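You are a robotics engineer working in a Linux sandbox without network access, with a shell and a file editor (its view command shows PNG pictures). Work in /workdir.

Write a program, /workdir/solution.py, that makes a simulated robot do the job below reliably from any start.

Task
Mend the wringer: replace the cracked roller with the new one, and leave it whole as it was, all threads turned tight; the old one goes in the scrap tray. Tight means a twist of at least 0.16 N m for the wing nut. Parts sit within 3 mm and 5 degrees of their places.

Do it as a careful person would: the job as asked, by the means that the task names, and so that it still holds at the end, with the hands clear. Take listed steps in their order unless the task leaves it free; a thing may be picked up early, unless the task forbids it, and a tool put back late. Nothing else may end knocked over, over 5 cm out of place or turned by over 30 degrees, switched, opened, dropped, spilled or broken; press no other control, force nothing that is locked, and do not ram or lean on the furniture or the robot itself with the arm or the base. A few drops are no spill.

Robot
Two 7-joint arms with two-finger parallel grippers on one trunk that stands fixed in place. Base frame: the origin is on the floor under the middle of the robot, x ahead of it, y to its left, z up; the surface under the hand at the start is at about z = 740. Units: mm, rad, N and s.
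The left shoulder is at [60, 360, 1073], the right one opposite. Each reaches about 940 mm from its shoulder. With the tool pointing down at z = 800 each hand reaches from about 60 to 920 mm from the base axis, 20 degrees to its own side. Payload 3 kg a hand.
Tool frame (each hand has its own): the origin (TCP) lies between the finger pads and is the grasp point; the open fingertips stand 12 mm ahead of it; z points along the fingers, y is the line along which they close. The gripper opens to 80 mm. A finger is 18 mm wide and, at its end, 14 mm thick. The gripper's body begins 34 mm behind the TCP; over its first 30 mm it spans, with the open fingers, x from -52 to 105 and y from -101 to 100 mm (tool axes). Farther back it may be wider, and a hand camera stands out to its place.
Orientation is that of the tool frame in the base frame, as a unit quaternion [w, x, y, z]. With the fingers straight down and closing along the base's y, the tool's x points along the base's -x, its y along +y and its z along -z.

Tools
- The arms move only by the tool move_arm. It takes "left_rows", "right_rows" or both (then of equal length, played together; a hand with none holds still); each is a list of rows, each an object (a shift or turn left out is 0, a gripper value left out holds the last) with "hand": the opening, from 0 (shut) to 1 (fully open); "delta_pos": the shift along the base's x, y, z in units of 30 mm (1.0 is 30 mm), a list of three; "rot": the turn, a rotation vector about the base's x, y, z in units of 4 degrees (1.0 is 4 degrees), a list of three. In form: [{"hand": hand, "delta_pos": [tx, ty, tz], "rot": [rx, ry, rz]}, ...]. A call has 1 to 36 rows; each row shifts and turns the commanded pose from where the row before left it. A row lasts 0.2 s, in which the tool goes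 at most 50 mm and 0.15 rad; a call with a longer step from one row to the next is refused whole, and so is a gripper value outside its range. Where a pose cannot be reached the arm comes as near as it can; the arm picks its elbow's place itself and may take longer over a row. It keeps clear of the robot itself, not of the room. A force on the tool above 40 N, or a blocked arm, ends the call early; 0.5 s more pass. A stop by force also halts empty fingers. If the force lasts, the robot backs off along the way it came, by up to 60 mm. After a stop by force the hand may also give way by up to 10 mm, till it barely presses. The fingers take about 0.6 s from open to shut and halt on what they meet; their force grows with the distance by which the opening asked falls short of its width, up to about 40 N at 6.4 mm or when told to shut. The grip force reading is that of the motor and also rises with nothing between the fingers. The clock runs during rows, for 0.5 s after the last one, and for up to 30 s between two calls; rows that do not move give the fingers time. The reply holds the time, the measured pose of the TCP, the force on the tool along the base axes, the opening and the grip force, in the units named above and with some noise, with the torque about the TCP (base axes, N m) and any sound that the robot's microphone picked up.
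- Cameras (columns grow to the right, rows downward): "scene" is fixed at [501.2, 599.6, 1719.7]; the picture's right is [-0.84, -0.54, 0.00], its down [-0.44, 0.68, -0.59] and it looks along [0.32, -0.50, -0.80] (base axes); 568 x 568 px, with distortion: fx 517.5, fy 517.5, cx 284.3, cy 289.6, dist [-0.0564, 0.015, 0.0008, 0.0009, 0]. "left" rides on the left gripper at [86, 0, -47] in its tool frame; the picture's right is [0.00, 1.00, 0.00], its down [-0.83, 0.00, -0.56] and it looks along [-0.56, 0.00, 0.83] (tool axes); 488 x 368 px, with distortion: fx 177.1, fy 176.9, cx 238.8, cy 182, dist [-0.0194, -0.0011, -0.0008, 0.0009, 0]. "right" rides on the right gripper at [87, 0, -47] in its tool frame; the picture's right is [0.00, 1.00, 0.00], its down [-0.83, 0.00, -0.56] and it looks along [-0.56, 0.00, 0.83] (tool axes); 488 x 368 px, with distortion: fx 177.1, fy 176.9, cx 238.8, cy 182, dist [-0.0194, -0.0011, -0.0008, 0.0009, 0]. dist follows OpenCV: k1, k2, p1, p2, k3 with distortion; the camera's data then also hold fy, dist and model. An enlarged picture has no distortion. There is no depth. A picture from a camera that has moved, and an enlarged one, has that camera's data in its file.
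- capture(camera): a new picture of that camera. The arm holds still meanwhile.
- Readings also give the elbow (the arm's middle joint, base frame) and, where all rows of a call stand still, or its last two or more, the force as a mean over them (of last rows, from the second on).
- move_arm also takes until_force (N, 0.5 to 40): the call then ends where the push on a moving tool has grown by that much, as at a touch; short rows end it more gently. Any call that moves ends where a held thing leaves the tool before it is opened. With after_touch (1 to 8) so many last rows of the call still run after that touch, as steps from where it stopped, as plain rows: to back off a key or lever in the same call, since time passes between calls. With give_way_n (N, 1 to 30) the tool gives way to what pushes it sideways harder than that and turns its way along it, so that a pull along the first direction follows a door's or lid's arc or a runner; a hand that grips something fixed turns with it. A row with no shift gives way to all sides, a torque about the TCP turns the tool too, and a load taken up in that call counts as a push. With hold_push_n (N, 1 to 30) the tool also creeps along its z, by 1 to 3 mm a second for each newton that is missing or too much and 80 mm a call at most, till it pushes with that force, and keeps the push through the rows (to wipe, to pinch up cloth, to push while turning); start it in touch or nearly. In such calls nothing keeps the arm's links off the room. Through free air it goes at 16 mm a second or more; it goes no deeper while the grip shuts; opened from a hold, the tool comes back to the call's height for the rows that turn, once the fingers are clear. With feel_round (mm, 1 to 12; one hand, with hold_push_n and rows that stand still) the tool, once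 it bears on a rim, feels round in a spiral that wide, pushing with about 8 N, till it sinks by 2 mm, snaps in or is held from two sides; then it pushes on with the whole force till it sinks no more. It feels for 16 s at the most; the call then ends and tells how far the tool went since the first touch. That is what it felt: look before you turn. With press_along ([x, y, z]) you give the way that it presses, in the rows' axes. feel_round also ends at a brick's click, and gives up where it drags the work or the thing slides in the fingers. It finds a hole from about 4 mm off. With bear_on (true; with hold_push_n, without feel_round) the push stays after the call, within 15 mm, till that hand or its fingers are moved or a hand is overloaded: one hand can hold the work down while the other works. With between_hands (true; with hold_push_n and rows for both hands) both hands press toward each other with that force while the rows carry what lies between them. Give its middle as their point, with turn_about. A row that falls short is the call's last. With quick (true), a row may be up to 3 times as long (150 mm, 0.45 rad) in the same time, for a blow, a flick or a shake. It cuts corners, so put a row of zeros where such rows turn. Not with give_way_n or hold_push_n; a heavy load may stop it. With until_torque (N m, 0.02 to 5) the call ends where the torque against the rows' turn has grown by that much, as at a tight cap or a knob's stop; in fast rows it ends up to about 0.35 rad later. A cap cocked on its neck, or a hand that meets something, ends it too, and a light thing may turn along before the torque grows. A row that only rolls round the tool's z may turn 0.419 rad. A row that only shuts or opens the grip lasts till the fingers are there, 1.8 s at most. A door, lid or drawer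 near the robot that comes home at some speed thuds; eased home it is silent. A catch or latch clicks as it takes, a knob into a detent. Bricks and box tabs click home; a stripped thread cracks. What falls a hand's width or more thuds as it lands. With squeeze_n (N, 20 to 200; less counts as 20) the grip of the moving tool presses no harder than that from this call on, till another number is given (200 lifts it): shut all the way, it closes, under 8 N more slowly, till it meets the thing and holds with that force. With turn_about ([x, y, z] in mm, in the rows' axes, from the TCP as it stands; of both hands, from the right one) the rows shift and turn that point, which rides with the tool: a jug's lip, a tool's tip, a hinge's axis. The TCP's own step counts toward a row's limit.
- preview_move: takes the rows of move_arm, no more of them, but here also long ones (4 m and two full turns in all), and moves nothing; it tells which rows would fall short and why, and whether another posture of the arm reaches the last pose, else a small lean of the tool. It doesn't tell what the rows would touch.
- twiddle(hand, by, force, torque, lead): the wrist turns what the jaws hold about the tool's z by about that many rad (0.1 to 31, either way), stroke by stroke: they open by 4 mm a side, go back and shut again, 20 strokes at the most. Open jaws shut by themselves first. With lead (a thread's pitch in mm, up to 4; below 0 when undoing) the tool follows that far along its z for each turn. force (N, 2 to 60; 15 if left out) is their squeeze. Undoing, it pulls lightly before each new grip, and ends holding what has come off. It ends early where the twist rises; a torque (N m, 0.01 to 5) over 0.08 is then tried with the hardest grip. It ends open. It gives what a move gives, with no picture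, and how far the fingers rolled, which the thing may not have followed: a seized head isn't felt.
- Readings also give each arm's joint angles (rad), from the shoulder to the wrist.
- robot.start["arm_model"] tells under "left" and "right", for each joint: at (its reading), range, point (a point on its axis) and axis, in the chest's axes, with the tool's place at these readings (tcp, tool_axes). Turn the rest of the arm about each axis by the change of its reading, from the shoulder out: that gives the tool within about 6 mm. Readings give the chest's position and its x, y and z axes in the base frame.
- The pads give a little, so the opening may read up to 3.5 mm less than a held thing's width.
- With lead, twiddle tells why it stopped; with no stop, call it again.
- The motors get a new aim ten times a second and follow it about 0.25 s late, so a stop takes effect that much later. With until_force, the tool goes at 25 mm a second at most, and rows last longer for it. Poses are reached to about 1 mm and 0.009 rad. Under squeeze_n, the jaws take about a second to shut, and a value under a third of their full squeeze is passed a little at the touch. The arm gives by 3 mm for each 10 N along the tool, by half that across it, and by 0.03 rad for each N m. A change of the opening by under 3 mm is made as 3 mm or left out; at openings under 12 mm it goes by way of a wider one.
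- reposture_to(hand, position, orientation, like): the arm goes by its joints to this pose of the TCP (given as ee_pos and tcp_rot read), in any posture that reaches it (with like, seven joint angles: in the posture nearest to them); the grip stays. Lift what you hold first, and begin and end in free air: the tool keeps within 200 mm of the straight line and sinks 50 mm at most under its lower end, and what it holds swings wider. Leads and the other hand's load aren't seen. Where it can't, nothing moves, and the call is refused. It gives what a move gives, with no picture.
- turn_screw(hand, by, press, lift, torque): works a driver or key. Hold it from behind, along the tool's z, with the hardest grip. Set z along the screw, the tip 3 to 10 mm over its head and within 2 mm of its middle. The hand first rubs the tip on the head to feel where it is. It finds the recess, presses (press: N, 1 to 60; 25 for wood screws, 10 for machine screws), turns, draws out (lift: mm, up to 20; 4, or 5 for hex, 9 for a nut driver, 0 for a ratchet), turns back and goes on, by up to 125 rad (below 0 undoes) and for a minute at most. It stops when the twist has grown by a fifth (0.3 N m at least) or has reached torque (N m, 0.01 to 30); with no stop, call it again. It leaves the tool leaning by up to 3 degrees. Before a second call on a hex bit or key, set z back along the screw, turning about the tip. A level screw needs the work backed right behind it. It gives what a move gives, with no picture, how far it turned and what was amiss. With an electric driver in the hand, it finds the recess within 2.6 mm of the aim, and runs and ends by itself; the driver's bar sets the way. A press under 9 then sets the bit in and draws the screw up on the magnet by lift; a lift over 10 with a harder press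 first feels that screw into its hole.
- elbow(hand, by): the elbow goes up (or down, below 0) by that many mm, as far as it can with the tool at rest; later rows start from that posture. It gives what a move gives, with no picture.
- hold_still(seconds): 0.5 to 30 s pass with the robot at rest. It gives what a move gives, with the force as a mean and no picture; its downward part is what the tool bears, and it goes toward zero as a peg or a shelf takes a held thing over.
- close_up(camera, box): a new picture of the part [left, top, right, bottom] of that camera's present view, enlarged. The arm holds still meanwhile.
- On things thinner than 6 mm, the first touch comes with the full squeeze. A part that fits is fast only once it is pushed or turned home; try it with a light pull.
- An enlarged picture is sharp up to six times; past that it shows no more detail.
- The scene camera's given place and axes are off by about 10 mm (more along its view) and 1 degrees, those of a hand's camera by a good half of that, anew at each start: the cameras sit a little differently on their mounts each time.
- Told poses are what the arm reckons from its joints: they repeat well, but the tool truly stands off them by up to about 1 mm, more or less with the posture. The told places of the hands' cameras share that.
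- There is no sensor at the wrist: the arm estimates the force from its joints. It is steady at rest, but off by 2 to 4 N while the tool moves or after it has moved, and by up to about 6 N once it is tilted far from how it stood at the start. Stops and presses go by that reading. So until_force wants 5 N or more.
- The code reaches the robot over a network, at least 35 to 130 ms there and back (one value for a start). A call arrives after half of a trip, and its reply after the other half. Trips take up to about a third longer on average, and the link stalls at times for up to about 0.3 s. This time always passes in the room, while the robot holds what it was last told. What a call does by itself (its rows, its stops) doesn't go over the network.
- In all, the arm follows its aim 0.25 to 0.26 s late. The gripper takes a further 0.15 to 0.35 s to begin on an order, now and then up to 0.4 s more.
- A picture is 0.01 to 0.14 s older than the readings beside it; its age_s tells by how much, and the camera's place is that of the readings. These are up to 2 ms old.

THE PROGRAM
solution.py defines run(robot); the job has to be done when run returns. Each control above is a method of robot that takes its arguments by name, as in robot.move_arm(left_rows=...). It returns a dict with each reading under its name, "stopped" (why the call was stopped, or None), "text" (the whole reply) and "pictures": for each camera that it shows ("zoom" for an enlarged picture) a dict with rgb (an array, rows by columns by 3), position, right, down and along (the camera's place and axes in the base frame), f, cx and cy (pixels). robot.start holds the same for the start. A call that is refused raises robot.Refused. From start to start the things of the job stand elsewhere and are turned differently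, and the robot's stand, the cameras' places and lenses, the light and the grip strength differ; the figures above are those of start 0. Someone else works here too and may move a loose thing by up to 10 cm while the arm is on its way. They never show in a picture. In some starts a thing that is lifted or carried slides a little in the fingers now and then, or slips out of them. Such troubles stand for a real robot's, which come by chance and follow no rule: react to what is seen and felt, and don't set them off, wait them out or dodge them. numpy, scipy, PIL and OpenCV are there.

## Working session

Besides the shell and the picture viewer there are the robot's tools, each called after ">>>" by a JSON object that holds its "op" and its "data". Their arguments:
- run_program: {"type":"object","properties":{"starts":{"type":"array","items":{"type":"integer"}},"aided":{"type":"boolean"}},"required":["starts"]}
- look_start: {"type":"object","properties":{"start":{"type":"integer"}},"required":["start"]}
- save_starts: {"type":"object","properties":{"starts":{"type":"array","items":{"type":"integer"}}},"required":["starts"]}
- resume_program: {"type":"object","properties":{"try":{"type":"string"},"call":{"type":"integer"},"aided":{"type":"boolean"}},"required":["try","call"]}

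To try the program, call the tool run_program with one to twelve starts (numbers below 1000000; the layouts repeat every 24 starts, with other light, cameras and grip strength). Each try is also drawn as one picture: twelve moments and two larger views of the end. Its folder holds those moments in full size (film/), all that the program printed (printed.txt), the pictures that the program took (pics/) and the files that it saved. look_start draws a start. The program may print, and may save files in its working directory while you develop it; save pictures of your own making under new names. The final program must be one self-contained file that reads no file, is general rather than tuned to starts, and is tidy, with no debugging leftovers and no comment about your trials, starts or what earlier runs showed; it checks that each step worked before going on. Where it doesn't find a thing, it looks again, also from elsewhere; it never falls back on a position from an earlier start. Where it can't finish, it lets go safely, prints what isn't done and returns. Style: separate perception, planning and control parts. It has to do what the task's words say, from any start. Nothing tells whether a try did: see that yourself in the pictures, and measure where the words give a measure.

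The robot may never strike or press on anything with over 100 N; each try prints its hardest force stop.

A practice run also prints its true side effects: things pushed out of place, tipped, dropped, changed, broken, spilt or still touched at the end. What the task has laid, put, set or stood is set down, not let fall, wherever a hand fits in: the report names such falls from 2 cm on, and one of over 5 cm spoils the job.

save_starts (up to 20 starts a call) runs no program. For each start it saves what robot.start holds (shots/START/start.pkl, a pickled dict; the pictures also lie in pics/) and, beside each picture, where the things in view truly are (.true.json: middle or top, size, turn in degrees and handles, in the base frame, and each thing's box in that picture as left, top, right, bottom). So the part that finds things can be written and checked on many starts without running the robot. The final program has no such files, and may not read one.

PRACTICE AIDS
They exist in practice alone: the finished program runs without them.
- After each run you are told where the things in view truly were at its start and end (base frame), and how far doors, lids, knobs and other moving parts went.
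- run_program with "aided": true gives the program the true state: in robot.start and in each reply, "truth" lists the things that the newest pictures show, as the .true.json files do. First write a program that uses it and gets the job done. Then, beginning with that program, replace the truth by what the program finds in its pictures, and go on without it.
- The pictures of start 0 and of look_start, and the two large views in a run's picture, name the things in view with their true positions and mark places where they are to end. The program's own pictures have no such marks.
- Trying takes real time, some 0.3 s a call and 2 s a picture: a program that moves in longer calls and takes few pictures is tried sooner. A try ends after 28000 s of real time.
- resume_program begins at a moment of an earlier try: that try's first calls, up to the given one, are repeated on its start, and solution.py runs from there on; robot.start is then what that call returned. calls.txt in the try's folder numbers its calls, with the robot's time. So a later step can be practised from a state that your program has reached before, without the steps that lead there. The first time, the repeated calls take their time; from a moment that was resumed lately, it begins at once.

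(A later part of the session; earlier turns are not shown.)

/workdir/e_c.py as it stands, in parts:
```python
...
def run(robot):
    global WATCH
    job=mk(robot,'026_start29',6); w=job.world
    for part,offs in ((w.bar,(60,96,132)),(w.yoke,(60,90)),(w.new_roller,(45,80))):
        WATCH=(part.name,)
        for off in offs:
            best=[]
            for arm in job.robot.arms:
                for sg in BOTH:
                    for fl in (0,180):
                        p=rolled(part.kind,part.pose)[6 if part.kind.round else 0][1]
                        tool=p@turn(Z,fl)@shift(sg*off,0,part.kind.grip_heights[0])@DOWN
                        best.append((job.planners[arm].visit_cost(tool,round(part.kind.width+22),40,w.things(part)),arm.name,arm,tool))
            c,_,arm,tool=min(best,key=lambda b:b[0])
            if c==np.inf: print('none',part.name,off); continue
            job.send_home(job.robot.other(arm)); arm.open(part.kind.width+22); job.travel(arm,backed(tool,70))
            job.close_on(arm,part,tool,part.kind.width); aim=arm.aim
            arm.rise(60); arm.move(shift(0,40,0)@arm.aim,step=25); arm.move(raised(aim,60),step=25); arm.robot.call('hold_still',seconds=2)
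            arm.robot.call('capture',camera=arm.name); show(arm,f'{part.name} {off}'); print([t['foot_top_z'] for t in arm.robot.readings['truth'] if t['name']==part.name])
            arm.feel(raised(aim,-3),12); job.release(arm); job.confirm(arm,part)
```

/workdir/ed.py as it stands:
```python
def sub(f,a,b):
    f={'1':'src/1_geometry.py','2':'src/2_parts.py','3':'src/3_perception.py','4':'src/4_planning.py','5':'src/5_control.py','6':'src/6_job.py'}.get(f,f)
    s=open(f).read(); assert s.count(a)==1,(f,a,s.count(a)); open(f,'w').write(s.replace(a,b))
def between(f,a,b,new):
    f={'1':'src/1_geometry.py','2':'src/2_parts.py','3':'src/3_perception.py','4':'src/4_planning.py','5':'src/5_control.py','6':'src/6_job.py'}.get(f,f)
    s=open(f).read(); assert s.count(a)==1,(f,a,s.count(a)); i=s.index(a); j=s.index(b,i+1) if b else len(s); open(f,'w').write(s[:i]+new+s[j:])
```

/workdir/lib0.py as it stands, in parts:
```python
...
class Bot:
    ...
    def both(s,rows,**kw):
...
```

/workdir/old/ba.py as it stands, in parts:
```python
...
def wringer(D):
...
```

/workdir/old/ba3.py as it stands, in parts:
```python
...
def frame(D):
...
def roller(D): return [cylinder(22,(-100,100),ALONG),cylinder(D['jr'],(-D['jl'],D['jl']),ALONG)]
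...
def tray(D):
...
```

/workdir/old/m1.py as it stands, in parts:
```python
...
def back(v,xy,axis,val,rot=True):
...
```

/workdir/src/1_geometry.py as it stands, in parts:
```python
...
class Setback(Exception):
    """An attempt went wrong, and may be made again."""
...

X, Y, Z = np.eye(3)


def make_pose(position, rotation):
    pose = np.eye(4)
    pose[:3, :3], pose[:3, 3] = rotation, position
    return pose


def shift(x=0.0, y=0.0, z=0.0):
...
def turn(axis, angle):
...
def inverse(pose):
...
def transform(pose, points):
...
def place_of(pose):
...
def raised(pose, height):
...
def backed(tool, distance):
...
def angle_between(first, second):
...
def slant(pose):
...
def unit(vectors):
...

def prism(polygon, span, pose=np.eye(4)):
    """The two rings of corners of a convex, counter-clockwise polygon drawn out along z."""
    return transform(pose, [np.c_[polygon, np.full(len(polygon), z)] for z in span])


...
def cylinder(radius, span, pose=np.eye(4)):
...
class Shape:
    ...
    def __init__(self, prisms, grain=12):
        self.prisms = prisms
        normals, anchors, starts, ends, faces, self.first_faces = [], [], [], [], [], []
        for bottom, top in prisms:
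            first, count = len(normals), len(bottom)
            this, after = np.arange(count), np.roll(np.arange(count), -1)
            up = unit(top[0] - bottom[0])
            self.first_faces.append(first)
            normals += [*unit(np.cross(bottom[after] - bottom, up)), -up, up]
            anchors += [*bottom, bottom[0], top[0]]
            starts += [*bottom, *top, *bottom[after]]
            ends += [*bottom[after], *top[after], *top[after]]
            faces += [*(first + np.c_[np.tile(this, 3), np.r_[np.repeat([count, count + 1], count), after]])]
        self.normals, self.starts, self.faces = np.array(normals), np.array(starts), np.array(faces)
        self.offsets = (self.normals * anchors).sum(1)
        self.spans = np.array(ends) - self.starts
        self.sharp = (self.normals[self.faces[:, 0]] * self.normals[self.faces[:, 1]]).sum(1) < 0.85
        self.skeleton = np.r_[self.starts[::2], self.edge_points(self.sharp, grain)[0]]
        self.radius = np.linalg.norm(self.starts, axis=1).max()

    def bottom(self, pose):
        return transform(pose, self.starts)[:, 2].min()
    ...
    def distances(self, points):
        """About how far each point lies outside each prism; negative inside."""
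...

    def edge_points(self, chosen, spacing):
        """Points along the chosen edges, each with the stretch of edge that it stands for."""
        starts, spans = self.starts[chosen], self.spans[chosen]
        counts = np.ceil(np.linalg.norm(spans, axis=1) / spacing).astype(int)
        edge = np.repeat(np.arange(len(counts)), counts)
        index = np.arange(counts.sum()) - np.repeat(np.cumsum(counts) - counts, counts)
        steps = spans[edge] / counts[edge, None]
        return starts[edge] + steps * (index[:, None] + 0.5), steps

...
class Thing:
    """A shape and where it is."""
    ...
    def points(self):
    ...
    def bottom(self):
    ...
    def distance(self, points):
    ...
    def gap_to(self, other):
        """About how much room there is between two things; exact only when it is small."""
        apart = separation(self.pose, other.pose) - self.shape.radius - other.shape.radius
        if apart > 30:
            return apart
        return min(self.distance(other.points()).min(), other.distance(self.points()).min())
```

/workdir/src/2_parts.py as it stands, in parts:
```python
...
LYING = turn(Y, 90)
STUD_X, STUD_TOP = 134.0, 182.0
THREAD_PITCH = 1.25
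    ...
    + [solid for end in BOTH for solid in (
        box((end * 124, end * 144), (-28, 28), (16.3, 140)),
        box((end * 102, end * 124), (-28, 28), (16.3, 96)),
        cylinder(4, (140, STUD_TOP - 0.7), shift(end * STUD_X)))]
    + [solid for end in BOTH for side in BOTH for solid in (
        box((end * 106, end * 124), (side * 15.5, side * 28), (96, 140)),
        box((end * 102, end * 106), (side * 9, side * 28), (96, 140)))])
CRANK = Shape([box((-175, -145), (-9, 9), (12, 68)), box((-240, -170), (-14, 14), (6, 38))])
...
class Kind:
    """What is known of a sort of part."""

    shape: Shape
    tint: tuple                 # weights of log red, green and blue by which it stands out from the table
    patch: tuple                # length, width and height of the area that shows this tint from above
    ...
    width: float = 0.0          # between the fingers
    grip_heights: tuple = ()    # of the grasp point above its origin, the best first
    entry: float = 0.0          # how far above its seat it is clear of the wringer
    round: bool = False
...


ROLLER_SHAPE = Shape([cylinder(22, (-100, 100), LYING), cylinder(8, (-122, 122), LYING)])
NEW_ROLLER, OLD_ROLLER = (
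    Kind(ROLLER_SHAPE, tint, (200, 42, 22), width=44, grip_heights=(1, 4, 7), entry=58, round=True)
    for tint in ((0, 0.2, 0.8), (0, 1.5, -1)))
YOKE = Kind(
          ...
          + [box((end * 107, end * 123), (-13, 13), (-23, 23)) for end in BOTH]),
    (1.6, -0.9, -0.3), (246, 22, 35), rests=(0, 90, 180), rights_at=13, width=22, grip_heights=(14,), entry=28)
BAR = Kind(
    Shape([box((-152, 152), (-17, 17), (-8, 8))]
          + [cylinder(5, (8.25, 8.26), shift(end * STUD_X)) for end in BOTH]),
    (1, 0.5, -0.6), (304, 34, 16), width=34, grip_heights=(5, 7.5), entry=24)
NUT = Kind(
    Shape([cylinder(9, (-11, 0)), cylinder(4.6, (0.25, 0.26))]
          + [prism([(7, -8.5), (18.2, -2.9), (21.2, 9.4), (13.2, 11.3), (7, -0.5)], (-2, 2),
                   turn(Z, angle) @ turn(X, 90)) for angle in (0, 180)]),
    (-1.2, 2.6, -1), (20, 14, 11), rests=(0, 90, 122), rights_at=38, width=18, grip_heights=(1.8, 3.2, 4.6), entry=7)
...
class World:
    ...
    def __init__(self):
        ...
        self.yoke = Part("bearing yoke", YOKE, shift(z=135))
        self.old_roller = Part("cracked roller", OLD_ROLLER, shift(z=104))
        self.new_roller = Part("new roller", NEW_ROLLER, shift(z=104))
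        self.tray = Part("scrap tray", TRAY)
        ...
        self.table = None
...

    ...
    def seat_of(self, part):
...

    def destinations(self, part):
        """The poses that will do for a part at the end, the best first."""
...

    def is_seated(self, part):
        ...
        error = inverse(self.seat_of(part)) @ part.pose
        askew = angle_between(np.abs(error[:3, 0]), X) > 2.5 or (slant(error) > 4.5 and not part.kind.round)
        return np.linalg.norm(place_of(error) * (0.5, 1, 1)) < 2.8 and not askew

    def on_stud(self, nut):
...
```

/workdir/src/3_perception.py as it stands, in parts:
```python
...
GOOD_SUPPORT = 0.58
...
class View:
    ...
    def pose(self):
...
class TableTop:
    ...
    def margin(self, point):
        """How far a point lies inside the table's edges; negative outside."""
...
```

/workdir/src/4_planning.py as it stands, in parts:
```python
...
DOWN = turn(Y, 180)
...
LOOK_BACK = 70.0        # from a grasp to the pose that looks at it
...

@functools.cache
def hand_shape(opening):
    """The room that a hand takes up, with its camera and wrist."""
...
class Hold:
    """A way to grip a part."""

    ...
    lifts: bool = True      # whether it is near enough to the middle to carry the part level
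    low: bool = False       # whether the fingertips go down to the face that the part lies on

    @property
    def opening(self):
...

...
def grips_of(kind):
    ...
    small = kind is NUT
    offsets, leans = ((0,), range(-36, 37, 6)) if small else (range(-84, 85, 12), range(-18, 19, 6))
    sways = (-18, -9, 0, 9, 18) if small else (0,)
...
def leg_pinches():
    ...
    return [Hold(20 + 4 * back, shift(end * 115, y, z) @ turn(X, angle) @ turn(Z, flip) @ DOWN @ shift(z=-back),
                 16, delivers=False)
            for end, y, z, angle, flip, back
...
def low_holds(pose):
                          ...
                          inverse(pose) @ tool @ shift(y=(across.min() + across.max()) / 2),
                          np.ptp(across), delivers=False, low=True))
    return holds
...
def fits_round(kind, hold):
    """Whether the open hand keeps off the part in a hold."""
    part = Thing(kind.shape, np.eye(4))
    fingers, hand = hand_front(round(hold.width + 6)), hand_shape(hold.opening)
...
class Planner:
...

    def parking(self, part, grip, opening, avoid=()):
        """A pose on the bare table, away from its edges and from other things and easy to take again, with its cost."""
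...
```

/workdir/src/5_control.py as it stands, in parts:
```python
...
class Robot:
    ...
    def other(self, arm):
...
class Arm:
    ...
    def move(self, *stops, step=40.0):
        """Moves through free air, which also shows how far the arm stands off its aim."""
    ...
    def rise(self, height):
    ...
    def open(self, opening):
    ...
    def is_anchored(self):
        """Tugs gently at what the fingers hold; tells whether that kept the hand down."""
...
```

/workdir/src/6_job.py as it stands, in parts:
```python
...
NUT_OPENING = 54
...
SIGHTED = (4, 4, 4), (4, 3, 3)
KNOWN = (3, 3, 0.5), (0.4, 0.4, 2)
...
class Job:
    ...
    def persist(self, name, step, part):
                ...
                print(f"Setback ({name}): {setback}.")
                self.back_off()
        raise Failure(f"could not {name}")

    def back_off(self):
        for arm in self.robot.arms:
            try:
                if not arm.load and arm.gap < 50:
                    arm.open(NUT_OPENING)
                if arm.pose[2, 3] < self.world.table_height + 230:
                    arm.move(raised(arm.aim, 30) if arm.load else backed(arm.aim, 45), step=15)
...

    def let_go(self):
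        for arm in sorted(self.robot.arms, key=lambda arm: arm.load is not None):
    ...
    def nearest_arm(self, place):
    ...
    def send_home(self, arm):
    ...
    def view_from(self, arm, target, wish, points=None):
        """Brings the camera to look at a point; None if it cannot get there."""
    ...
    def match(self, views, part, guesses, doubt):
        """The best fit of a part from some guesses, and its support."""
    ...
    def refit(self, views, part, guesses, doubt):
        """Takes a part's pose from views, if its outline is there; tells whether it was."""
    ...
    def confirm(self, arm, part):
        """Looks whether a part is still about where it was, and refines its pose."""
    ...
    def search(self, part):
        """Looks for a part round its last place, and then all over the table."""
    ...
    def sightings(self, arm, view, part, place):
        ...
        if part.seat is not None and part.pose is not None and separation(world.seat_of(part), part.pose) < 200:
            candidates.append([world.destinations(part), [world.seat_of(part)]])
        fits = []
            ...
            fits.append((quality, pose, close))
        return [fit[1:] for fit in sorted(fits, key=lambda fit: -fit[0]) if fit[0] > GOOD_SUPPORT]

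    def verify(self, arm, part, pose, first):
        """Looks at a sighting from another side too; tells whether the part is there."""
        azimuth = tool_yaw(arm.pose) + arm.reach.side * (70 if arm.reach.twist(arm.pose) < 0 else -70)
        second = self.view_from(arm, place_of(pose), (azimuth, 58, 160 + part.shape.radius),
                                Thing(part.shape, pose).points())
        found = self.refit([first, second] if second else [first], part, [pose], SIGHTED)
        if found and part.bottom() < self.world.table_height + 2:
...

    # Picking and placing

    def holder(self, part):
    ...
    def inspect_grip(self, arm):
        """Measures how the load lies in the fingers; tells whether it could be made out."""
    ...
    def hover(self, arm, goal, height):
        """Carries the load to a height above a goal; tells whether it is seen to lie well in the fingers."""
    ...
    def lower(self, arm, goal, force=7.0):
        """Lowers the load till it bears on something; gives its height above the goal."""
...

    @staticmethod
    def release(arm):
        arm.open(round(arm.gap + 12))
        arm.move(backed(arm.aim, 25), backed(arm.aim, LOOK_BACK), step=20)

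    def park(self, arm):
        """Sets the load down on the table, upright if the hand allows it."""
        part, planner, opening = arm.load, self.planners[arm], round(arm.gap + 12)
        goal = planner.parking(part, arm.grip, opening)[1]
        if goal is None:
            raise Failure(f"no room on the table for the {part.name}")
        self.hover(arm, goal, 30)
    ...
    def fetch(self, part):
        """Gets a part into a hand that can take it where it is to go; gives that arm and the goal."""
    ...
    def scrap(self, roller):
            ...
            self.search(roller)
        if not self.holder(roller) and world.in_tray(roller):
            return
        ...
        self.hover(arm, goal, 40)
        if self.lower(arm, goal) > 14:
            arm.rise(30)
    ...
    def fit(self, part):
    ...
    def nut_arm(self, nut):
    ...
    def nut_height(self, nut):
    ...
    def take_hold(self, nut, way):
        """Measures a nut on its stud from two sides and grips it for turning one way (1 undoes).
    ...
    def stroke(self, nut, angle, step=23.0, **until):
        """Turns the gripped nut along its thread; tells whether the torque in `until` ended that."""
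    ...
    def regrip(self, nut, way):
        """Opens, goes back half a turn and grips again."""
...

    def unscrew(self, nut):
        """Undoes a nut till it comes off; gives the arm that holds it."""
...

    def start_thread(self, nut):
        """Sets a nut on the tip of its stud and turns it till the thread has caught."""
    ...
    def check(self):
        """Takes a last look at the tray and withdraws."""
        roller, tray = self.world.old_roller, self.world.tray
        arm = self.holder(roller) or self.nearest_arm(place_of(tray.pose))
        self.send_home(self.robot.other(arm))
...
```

```bash
cd /workdir; cat > /tmp/e1.py <<'EOF'
from ed import *
# 1 unscrew
between('6','    def unscrew(self, nut):','    def start_thread','''    def lifts_off(self, nut):
        """Tugs at a gripped nut that may be past the end of its thread; if it comes, the hand carries it."""
        arm = self.nut_arm(nut)
        grip = inverse(arm.pose) @ nut.pose
        if self.nut_height(nut) < NUT.entry - 1.5 or arm.is_anchored():
            return False
        arm.load, arm.hold, arm.grip = nut, Hold(0, inverse(grip), NUT.width, delivers=True), grip
        arm.rise(25)
        self.inspect_grip(arm)
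        return True

    def unscrew(self, nut):
        """Undoes a nut till it comes off; gives the arm that holds it."""
        angle = self.take_hold(nut, 1)
        if not self.lifts_off(nut):
            self.stroke(nut, angle)
            while not self.lifts_off(nut):
                if self.nut_height(nut) > NUT.entry + 3:
                    raise Setback(f"the {nut.name} does not come off")
                self.regrip(nut, 1)
                self.stroke(nut, 180)
        return self.nut_arm(nut)

''')
# 2 release
between('6','''    @staticmethod
    def release(arm):''','    def park','''    @staticmethod
    def release(arm):
        """Lets go and withdraws. A part that was turned over is left slowly and sideways, lest it tip back."""
        turned_over = arm.load and arm.hold.overturns
        arm.open(round(arm.gap + 12))
        if turned_over:
            across, _, along = arm.aim[:3, :3].T
            arm.move(shift(*-15 * unit(along + 0.8 * across[2] * across)) @ arm.aim, step=3)
        arm.move(backed(arm.aim, 25), backed(arm.aim, LOOK_BACK), step=20)

''')
sub('4','''    low: bool = False       # whether the fingertips go down to the face that the part lies on
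''','''    low: bool = False       # whether the fingertips go down to the face that the part lies on
    overturns: bool = False
''')
sub('4','''                 16, delivers=False)''','''                 16, delivers=False, overturns=True)''')
sub('4','''np.ptp(across), delivers=False, low=True))''','''np.ptp(across), delivers=False, low=True, overturns=by_tips))''')
# 3 seated
sub('2','''        askew = angle_between(np.abs(error[:3, 0]), X) > 2.5 or (slant(error) > 4.5 and not part.kind.round)
        return np.linalg.norm(place_of(error) * (0.5, 1, 1)) < 2.8 and not askew
''','''        askew = angle_between(np.abs(error[:3, 0]), X) > 2.5 or (slant(error) > 8 and not part.kind.round)
        return np.linalg.norm(place_of(error) * (0.5, 0.7, 1)) < 2.8 and not askew

    def can_rest(self, part, pose):
        """Whether a pose is over the table, and neither in it nor in the wringer."""
        sunk = max(self.table_height - part.shape.bottom(pose), -Thing(part.shape, pose).gap_to(self.frame))
        return sunk < 20 and self.frame.distance(place_of(pose)) > -2 and self.table.margin(place_of(pose)) > -80
''')
sub('2','''    def destinations(self, part):''','''    def perches(self, part):
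        """The poses of a part that has fallen onto its seat: in it, or caught on top by one end or both."""
        if part.kind is NUT:
            return [raised(pose, height) for pose in self.destinations(part) for height in (0, NUT.entry)]
        height = min(part.kind.entry, POST_TOP + 8 - ROLLER_SEAT)
        return [raised(self.seat_of(part), share * height) @ turn(Y, end * np.degrees(height / 246))
                for share, end in ((0, 0), (0.5, 1), (0.5, -1), (1, 0))]

    def destinations(self, part):''')
sub('2','STUD_X, STUD_TOP = 134.0, 182.0','STUD_X, STUD_TOP, POST_TOP, ROLLER_SEAT = 134.0, 182.0, 140.0, 104.0')
sub('2','(-28, 28), (16.3, 140)),','(-28, 28), (16.3, POST_TOP)),')
sub('2','cylinder(4, (140, STUD_TOP - 0.7)','cylinder(4, (POST_TOP, STUD_TOP - 0.7)')
sub('2','side * 28), (96, 140)),','side * 28), (96, POST_TOP)),')
sub('2','side * 28), (96, 140)))])','side * 28), (96, POST_TOP)))])')
sub('2','OLD_ROLLER, shift(z=104))','OLD_ROLLER, shift(z=ROLLER_SEAT))')
sub('2','NEW_ROLLER, shift(z=104))','NEW_ROLLER, shift(z=ROLLER_SEAT))')
sub('6','candidates.append([world.destinations(part), [world.seat_of(part)]])','candidates.append([[pose] for pose in world.perches(part)])')
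sub('6','''        return [fit[1:] for fit in sorted(fits, key=lambda fit: -fit[0]) if fit[0] > GOOD_SUPPORT]
''','''        return [(pose, close) for quality, pose, close in sorted(fits, key=lambda fit: -fit[0])
                if quality > GOOD_SUPPORT and world.can_rest(part, pose)]
''')
between('6','''        found = self.refit([first, second] if second else [first], part, [pose], SIGHTED)''','    # Picking and placing','''        pose, quality = self.match([first, second] if second else [first], part, [pose], SIGHTED)
        if quality < GOOD_SUPPORT or not world.can_rest(part, pose):
            return False
        part.pose, part.lost = pose, False
        if world.is_seated(part) and part.kind is not NUT:
            part.pose = world.seat_of(part)
        elif -6 < part.bottom() - world.table_height < 2:
            part.pose = raised(pose, world.table_height - part.bottom())
        return True

    def revisit(self, *parts):
        """Looks from above whether parts still lie where they did, and searches for those that do not."""
        place = place_of(parts[0].pose)
        arm = self.nearest_arm(place)
        self.send_home(self.robot.other(arm))
        view = self.view_from(arm, place, (0, 64, 260), parts[0].points())
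        for part in parts:
            if not (view and self.refit([view], part, [part.pose], KNOWN)):
                self.search(part)

''')
sub('6','''        """Looks at a sighting from another side too; tells whether the part is there."""
''','''        """Looks at a sighting from another side too; tells whether the part is there."""
        world = self.world
''')
# 6 scrap
between('6','''        if not self.holder(roller) and world.in_tray(roller):''','''        if self.lower(arm, goal) > 14:''','''        if not self.holder(roller):
            self.revisit(tray)
            if world.in_tray(roller):
                return
        arm, goal = self.fetch(roller)
        self.send_home(self.robot.other(arm))
        self.hover(arm, goal, 40)
        in_tray = inverse(tray.pose) @ goal
        if not self.confirm(arm, tray):
            self.search(tray)
            raise Setback("the tray was not under the cracked roller")
        goal = tray.pose @ in_tray
        arm.move(raised(goal, 34) @ inverse(arm.grip), step=15)
''')
between('6','''        roller, tray = self.world.old_roller, self.world.tray
        arm = self.holder(roller) or''','''        for arm in self.robot.arms:
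            self.send_home(arm)


def run''','''        roller = self.world.old_roller
        if not (roller.lost or self.holder(roller)):
            self.revisit(self.world.tray, roller)
        if roller.lost or self.holder(roller) or not self.world.in_tray(roller):
            self.scrap(roller)
''')
# 7 back off
between('6','    def back_off(self):','    def let_go','''    def back_off(self, arm):
        for _ in range(2):
            try:
                if not arm.load and arm.gap < 50:
                    arm.open(NUT_OPENING)
                if arm.pose[2, 3] < self.world.table_height + 230:
                    arm.move(raised(arm.aim, 30) if arm.load else backed(arm.aim, 45), step=15)
                return
            except Setback as setback:
                print(f"Setback (backing off): {setback}.")

''')
sub('6','''                self.back_off()
''','''                for arm in self.robot.arms:
                    self.back_off(arm)
''')
EOF
python3 /tmp/e1.py; cat exp1.py; sed -n 1,12p runs/022_start*/log.txt | head -5; ls runs | grep 022; grep -h "^STEP" runs/022_start24/log.txt 2>/dev/null
```

```text
import glob,pickle
s=''.join(open(f).read() for f in sorted(glob.glob('/workdir/src/[0-9]*.py')))
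import sys
s+='''
np.set_printoptions(precision=1,suppress=True,linewidth=200)
def mk(robot,d,k):
    import pickle
    st=pickle.load(open(f'/workdir/runs/{d}/state{k}.pkl','rb')); now=dict(robot.start)
    class P:
        start=st['start']
        def __getattr__(s,k): return getattr(robot,k)
    job=Job(P()); job.robot.readings.update(now); w=job.world
    for t,p in zip([w.frame,*w.built_in,w.new_roller,w.tray,w.rack,w.crank],st['poses']): t.pose=p
    w.table=object.__new__(TableTop); w.table.__dict__.update(st['table'])
    for a,m in zip(job.robot.arms,st['mounts']): a.lens.mount.pose=m; a.aim=a.pose
    return job
def show(arm,what):
    t=[(x['name'],x['centre'],x.get('yaw'),x.get('tilt')) for x in arm.robot.readings.get('truth') or [] if x['name'] in WATCH]
    print(what,place_of(arm.pose),round(tool_yaw(arm.pose),1),round(tool_tilt(arm.pose),1),'F',arm.reading('force'),'Tz',arm.reading('ft_torque')[2],'g',arm.gap,t)
'''+open(sys.argv[1]).read()
open('/workdir/solution.py','w').write(s)
STEP 0 find the wringer call 0 t=0.0
  .1 t1 l n3 [ 610.3  279.5 1129.9] y0.0 F[-0.2  0.8  0.3] Tz0.11 g80.0 j7=0.14 
  .3 t3 r n4 [ 610.3 -280.7 1130.2] y0.1 F[-0.3  1.4 -0.5] Tz-0.03 g80.0 j7=0.13 
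  fit1 first_look wringer q=0.83 [763.8 0.3 735.4|89.9 p0.1 r0.1] from [747.5 -2.5 740.0|88.9 p0.0 r0.0] n3 0.8s
  fit2 first_look wringer q=0.82 [770.7 -1.8 741.0|90.0 p0.1 r-0.3] from [747.5 -2.5 740.0|88.9 p0.0 r0.0] n3 0.8s
022_start24
022_start25
022_start29
022_start30
022_start31
022_start32
022_start33
022_start36
022_start41
022_start51
022_start62
022_start69
STEP 0 find the wringer call 0 t=0.0
STEP 1 take off the left wing nut call 46 t=62.5
STEP 2 take off the right wing nut call 122 t=195.8
STEP 3 take off the pressure bar call 203 t=328.4
STEP 4 take off the bearing yoke call 218 t=357.4
STEP 5 put the cracked roller in the scrap tray call 234 t=390.2
STEP 6 fit the new roller call 254 t=433.8
STEP 7 fit the bearing yoke call 286 t=498.8
STEP 8 fit the pressure bar call 314 t=543.6
STEP 9 screw on the left wing nut call 342 t=588.0
STEP 10 screw on the right wing nut call 407 t=708.8
STEP 11 tighten the left wing nut call 468 t=822.7
STEP 12 tighten the right wing nut call 503 t=906.1
STEP 13 tighten the left wing nut call 543 t=985.5
STEP 14 check the work call 560 t=1014.5
```

```bash
cd /workdir; sed -i "s/'026_start29',6/'022_start24',5/; s/((w.bar,(60,96,132)),(w.yoke,(60,90)),(w.new_roller,(45,80)))/((w.yoke,(48,72,96)),(w.new_roller,(36,48,60)))/" e_c.py; python3 exp1.py e_c.py; python3 -c "import ast;ast.parse(open('solution.py').read())"
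```

```text
(no output)
```

>>> {"op": "resume_program", "data": {"try": "022_start24", "call": 234, "aided": true}}

```text
start 24: the program ran to its end; ended at 528 s after 84 calls; force stops 0; side effects: none; picture: runs/030_start24/film.png
truly, at the start (base frame, mm): new roller middle [678.0, 302.0, 766.0], turned -142.0 degrees; bearing yoke middle [770.0, 0.0, 875.0], turned -90.0 degrees; pressure bar middle [770.0, 0.0, 906.0], turned -90.0 degrees; wing nut middle [770.0, 134.0, 926.0], turned -90.0 degrees; wing nut middle [770.0, -134.0, 926.0], turned -90.0 degrees; cracked roller middle [770.0, 0.0, 844.0], turned -90.0 degrees; scrap top [835.0, -327.0, 744.0], turned 9.0 degrees
truly, at the end (base frame, mm): new roller middle [681.0, 300.0, 766.0], turned -141.0 degrees; bearing yoke middle [786.0, 518.0, 763.0], turned -30.0 degrees; pressure bar middle [809.0, -513.0, 748.0], turned -165.0 degrees; wing nut middle [674.0, 483.0, 751.0], turned -165.0 degrees; wing nut middle [662.0, -212.0, 751.0], turned 0.0 degrees; cracked roller middle [771.0, 0.0, 844.0], turned -90.0 degrees; scrap top [835.0, -327.0, 744.0], turned 9.0 degrees; wringer crank middle [770.0, -18.0, 797.0], turned to 0.0 degrees (shut 0.0, open 360.0); leaflet middle [1168.0, 300.0, 873.0], turned -80.0 degrees; scrap tray middle [835.0, -327.0, 752.0], turned 9.0 degrees
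truly, parts that move: wringer crank turns from 0 (shut) to 360 (open) degrees: 0 at the start, 0 to 0 on the way, 0 at the end
bearing yoke 48 [743.2 543.4 837.6] -30.4 0.2 F [-0.7  0.4  0.2] Tz 0.08 g 22.0 [('bearing yoke', [785.0, 519.0, 823.0], -30.0, 0)]
[[799.0, 846.0]]
bearing yoke 72 [723.7 554.5 837.9] -31.0 0.1 F [-1.4  0.8  0.2] Tz -0.06 g 22.0 [('bearing yoke', [785.0, 518.0, 823.0], -31.0, 0)]
[[800.0, 847.0]]
bearing yoke 96 [703.4 566.1 838.2] -30.7 0.2 F [0.7 1.  0.6] Tz 0.05 g 22.0 [('bearing yoke', [785.0, 517.0, 823.0], -31.0, 0)]
[[799.0, 846.0]]
new roller 36 [651.2 276.9 823.4] -143.3 0.5 F [ 0.5  1.5 -2.9] Tz -0.02 g 43.6 [('new roller', [680.0, 300.0, 826.0], -141.0, 33)]
[[791.0, 861.0]]
new roller 48 [718.8 331.1 829.8] 38.7 2.2 F [-0.6 -0.4 -4.7] Tz 0.04 g 43.0 [('new roller', [681.0, 300.0, 826.0], -141.0, 36)]
[[790.0, 862.0]]
new roller 60 [726.2 335.8 830.5] 38.7 3.4 F [-1.4  0.  -3.8] Tz 0.11 g 43.0 [('new roller', [681.0, 300.0, 826.0], -141.0, 36)]
[[790.0, 862.0]]
```

```bash
cd /workdir; cat > /tmp/e2.py <<'EOF'
from ed import *
sub('2','''    entry: float = 0.0          # how''','''    grip_span: int = 0          # how far from its middle it can be gripped
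    lift_span: int = 0          # how far from its middle it can be lifted
    entry: float = 0.0          # how''')
sub('2','''    Kind(ROLLER_SHAPE, tint, (200, 42, 22), width=44, grip_heights=(1, 4, 7), entry=58, round=True)
''','''    Kind(ROLLER_SHAPE, tint, (200, 42, 22), width=44, grip_heights=(1, 4, 7), grip_span=84, lift_span=36,
         entry=58, round=True)
''')
sub('2','''rights_at=13, width=22, grip_heights=(14,), entry=28)''','''rights_at=13, width=22, grip_heights=(14,),
    grip_span=96, lift_span=96, entry=28)''')
sub('2','''grip_heights=(5, 7.5), entry=24)''','''grip_heights=(5, 7.5), grip_span=132, lift_span=132, entry=24)''')
between('4','''    offsets, leans = ((0,),''','''@functools.cache
def leg_pinches''','''    offsets = range(-kind.grip_span, kind.grip_span + 1, 12)
    leans = range(-36, 37, 6) if small else (-34, -26, -18, -12, -6, 0, 6, 12, 18, 26, 34)
    sways = (-18, -9, 0, 9, 18) if small else (0,)
    return [Hold(0.3 * abs(offset) + 0.006 * offset ** 2 + 1.5 * abs(lean) + abs(sway) + 8 * rank,
                 turn(Z, flip + sway) @ shift(offset, 0, height) @ turn(Y, lean) @ DOWN, kind.width,
                 delivers=abs(offset) < 30 and abs(lean) <= (0 if small else 18), lifts=abs(offset) <= kind.lift_span)
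            for offset, lean, sway, flip, (rank, height)
            in itertools.product(offsets, leans, sways, (0, 180), enumerate(kind.grip_heights))]


''')
EOF
python3 /tmp/e2.py; (timeout 570 python3 t2.py 0 1 2 3 4 5 6 7 8 9 10 11 > /tmp/a.txt & timeout 570 python3 t2.py 12 13 14 15 16 17 18 19 20 21 22 23 > /tmp/b.txt; wait); cat /tmp/a.txt /tmp/b.txt
```

```text
0 K[ 14. 480.] l34(-70,528,90) r27(-94,-216,15) r66[o-11 t6](38,-516,15) l67[o1 t6](-154,0,90) | r34[o12 t12] l18[o12 t0] l22[o1 t6] r26[o-11 t6] l0 r0  89s
1 K[-116.  240.] l29(-92,444,90) r28(88,-432,105) l40(40,504,165) r37(4,-492,-15) | r15[o12 t0] l6[o12 t0] r0 l0 l0 r0  30s
2 K[ 14. 480.] l34(-70,528,75) r37(2,-492,105) l60(-154,-24,90) l43(-94,228,90) | r28[o12 t24] l10[o12 t0] l9 l11 l0 r6  94s
3 K[ 16. 480.] l21(-116,324,90) r22(-104,-276,60) r35(52,-444,15) r39(76,-528,15) | r117[o24 t8] l320[o-83 t6]~[-98. -17.]l17[o-12 t6] r0 r0 l0 r0  66s
4 K[ 26. 480.] l19(-106,216,135) r26(-106,-396,60) r67[o-11 t6](38,-516,15) r66[o1 t6](-130,-216,90) | r74[o24 t19] l41[o12 t0] r22[o1 t6] r26[o-11 t6] l0 r0  60s
5 K[ 28. 480.] l20(-104,216,120) r23(-92,-240,15) l46(-152,0,90) l49(-140,420,90) | r13[o12 t6] l12[o12 t0] l0 l0 l0 r0  75s
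6 K[ 14. 480.] l34(-70,528,90) r37(-94,-204,15) l60(-154,0,90) l66(26,468,-165) | r35[o12 t24] l10[o12 t0] l9 l11 l0 r6  110s
7 K[-116.  240.] l27(-104,420,105) r23(-92,-240,15) r40(40,-516,15) r42(-152,-36,90) | r20[o12 t0] l19[o12 t0] r0 r0 l0 r0  39s
12 K[ 14. 480.] l19(-106,216,120) r30(-94,-228,15) l60(-154,0,90) l59(-106,420,90) | r49[o12 t24] l37[o12 t6] l9 l11 l0 r6  82s
13 K[ 16. 480.] l34(-68,528,90) r30(-92,-468,90) l46(-152,0,90) l62(76,456,180) | r23[o12 t18] l4[o12 t0] l2 l0 l0 r0  100s
14 K[-116.  240.] l27(-104,420,105) r30(-92,-456,75) r39(52,-504,15) r60(-164,-36,90) | r4[o12 t0] l269[o-72 t0]~[-10.  79.]l26[o12 t0] r0 r0 l0 r0  65s
15 K[ 16. 480.] l31(-92,204,165) r25(-104,-240,30) l46(-152,0,90) r45(-116,-432,90) | r23[o12 t6] l4[o12 t0] r10 l0 l0 r0  65s
16 K[ 16. 480.] l24(-104,204,120) r25(-92,-228,15) r39(40,-504,15) r42(-152,0,90) | r4[o12 t0] l13[o12 t0] r0 r0 l0 r0  37s
17 K[ 16. 480.] l25(-116,384,90) r29(28,-456,90) r51(-152,-24,90) r43(4,-540,-15) | r22[o12 t0] l255[o-36 t0](28,480,-0)l23[o12 t0] r0 r0 l0 r0  64s
18 K[-104.  432.] l30(16,468,105) r30(-20,-468,75) r42(52,-528,15) r42(-152,0,90) | r4[o12 t0] l13[o12 t0] r0 r0 l0 r0  43s
19 K[ 14. 480.] l40(-70,528,90) r30(-58,-480,90) r60(-154,0,90) r54(14,-540,15) | r10[o12 t6] l28[o12 t0] r10 r11 l6 r0  95s
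```

```bash
cd /workdir; timeout 570 python3 -m cProfile -s cumtime t2.py 6 2>&1 | head -45 | cut -c1-150
```

```text
6 K[ 14. 480.] l34(-70,528,90) r37(-94,-204,15) l60(-154,0,90) l66(26,468,-165) | r35[o12 t24] l10[o12 t0] l9 l11 l0 r6  129s
         49702711 function calls (49304677 primitive calls) in 129.427 seconds

   Ordered by: cumulative time

   ncalls  tottime  percall  cumtime  percall filename:lineno(function)
    412/1    0.006    0.000  129.446  129.446 {built-in method builtins.exec}
        1    0.000    0.000  129.446  129.446 t2.py:1(<module>)
       10    0.009    0.001  127.948   12.795 t2.py:12(move)
   612/58    0.115    0.000  126.053    2.173 4_planning.py:165(cheapest)
521567/139807    0.353    0.000  103.112    0.001 {built-in method builtins.min}
   652485    1.432    0.000  102.884    0.000 1_geometry.py:202(gap_to)
       15    0.207    0.014   94.479    6.299 4_planning.py:353(parking)
    29655    0.414    0.000   93.586    0.003 4_planning.py:380(extra_cost)
       20    0.154    0.008   90.978    4.549 4_planning.py:319(grasp)
   772312    1.093    0.000   87.634    0.000 1_geometry.py:195(distance)
    42998    0.431    0.000   81.809    0.002 4_planning.py:264(visit_cost)
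   504108    0.219    0.000   66.715    0.000 4_planning.py:276(<genexpr>)
   772312   17.122    0.000   58.678    0.000 1_geometry.py:153(distances)
     4195    0.102    0.000   53.014    0.013 4_planning.py:292(regrip_cost)
   772312   41.556    0.000   41.556    0.000 {method 'reduceat' of 'numpy.ufunc' objects}
    27018    0.110    0.000   32.131    0.001 4_planning.py:338(extra_cost)
   153131    0.197    0.000   25.849    0.000 4_planning.py:385(<genexpr>)
    47523    0.191    0.000   20.061    0.000 4_planning.py:255(arm_cost)
  1599918    0.734    0.000   18.160    0.000 {method 'min' of 'numpy.ndarray' objects}
  1599918    0.436    0.000   17.426    0.000 _methods.py:45(_amin)
  1850763   17.343    0.000   17.343    0.000 {method 'reduce' of 'numpy.ufunc' objects}
  1602212   12.114    0.000   12.429    0.000 1_geometry.py:57(transform)
    76674    0.055    0.000   10.026    0.000 4_planning.py:260(<genexpr>)
   140058    0.352    0.000    7.455    0.000 4_planning.py:223(strain)
   772447    0.335    0.000    6.661    0.000 1_geometry.py:189(points)
    25558    0.323    0.000    6.393    0.000 4_planning.py:216(forearm)
   814157    3.025    0.000    6.058    0.000 1_geometry.py:53(inverse)
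   652485    1.370    0.000    5.438    0.000 1_geometry.py:90(separation)
  1037524    2.765    0.000    4.770    0.000 _linalg.py:2623(norm)
  1226616    1.693    0.000    4.524    0.000 1_geometry.py:31(make_pose)
   123945    0.343    0.000    4.397    0.000 1_geometry.py:49(turn)
  1488508    2.450    0.000    3.380    0.000 _twodim_base_impl.py:176(eye)
   316685    0.195    0.000    3.356    0.000 1_geometry.py:86(slant)
   191464    1.324    0.000    3.355    0.000 4_planning.py:207(wrist)
   140058    0.188    0.000    3.325    0.000 4_planning.py:213(stretch)
   329211    1.331    0.000    3.259    0.000 1_geometry.py:82(angle_between)
      392    0.007    0.000    3.133    0.008 4_planning.py:330(carrying_cost)
    51535    1.000    0.000    3.072    0.000 numeric.py:1556(cross)
   150398    2.162    0.000    3.057    0.000 _index_tricks_impl.py:344(__getitem__)
```

```bash
cd /workdir; cat > /tmp/e3.py <<'EOF'
from ed import *
sub('1','''        self.radius = np.linalg.norm(self.starts, axis=1).max()
''','''        self.radius = np.linalg.norm(self.starts, axis=1).max()
        self.bounds = self.starts.min(0), self.starts.max(0)
''')
sub('1','''    def edge_points(self''','''    def clearance(self, points):
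        """How far the nearest of some points lies outside the shape; too little if that is over 30."""
        outside = np.maximum.reduce([*(self.bounds[0] - points).T, *(points - self.bounds[1]).T])
        near = outside < 30
        if near.any():
            outside[near] = self.distances(points[near]).min(1)
        return outside.min()

    def edge_points(self''')
sub('1','''        return min(self.distance(other.points()).min(), other.distance(self.points()).min())
''','''        relative = inverse(self.pose) @ other.pose
        return min(self.shape.clearance(transform(relative, other.shape.skeleton)),
                   other.shape.clearance(transform(inverse(relative), self.shape.skeleton)))
''')
sub('1','''    pose = np.eye(4)
    pose[:3, :3], pose''','''    pose = IDENTITY.copy()
    pose[:3, :3], pose''')
sub('1','''X, Y, Z = np.eye(3)
''','''X, Y, Z = np.eye(3)
IDENTITY = np.eye(4)
''')
EOF
python3 /tmp/e3.py; sed -i 's/pose=np.eye(4)/pose=IDENTITY/; s/, np.eye(4))/, IDENTITY)/' src/*.py; grep -n "np.eye(4)\|IDENTITY" src/*.py; timeout 570 python3 -m cProfile -s tottime t2.py 6 2>&1 | head -22 | cut -c1-150
```

```text
src/1_geometry.py:29:IDENTITY = np.eye(4)
src/1_geometry.py:33:    pose = IDENTITY.copy()
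src/1_geometry.py:103:def prism(polygon, span, pose=IDENTITY):
src/1_geometry.py:113:def cylinder(radius, span, pose=IDENTITY):
src/3_perception.py:13:    def __init__(self, pose=IDENTITY):
src/4_planning.py:109:    part = Thing(kind.shape, IDENTITY)
src/6_job.py:87:        movers = [(arm.hand().shape, IDENTITY)] + ([(arm.load.shape, arm.grip)] if arm.load else [])
6 K[ 14. 480.] l34(-70,528,90) r37(-94,-204,15) l60(-154,0,90) l66(26,468,-165) | r35[o12 t24] l10[o12 t0] l9 l11 l0 r6  59s
         44008621 function calls (43610293 primitive calls) in 59.240 seconds

   Ordered by: internal time

   ncalls  tottime  percall  cumtime  percall filename:lineno(function)
   772900    9.613    0.000   22.065    0.000 1_geometry.py:159(clearance)
  2836008    6.865    0.000    6.865    0.000 {method 'reduce' of 'numpy.ufunc' objects}
   830503    5.757    0.000    5.913    0.000 1_geometry.py:58(transform)
   210957    3.249    0.000    3.249    0.000 {method 'reduceat' of 'numpy.ufunc' objects}
   814752    2.756    0.000    3.924    0.000 1_geometry.py:54(inverse)
  1038146    2.429    0.000    4.193    0.000 _linalg.py:2623(norm)
   652909    1.761    0.000   37.960    0.000 1_geometry.py:212(gap_to)
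   150422    1.719    0.000    2.488    0.000 _index_tricks_impl.py:344(__getitem__)
   210957    1.652    0.000    4.901    0.000 1_geometry.py:155(distances)
  1227295    1.301    0.000    1.818    0.000 1_geometry.py:32(make_pose)
   191563    1.154    0.000    2.874    0.000 4_planning.py:207(wrist)
   652909    1.152    0.000    4.703    0.000 1_geometry.py:91(separation)
   329286    1.150    0.000    2.715    0.000 1_geometry.py:83(angle_between)
  2873596    1.109    0.000    1.109    0.000 {method 'copy' of 'numpy.ndarray' objects}
   123957    0.905    0.000    1.090    0.000 1_geometry.py:42(from_twist)
  1646215    0.813    0.000    1.404    0.000 1_geometry.py:62(place_of)
```

```bash
cd /workdir; python3 build.py; python3 -m pyflakes solution.py 2>/dev/null | head; tail -5 solution.py; grep -n "^DRILL\|^STOP\|^SEQ\|^RESUME" solution.py
```

```text
2107 lines
    except Exception:
        traceback.print_exc(file=sys.stdout); print('CRASH')
    sys.stdout=out
    for ln in open('log.txt'):
        if ln.startswith(('Setback','Stopped','The ','CRASH','DRILL')): print(ln.rstrip()[:200])
2004:RESUME=None
2061:STOP=None
2062:SEQ=None
2063:DRILL=None
```

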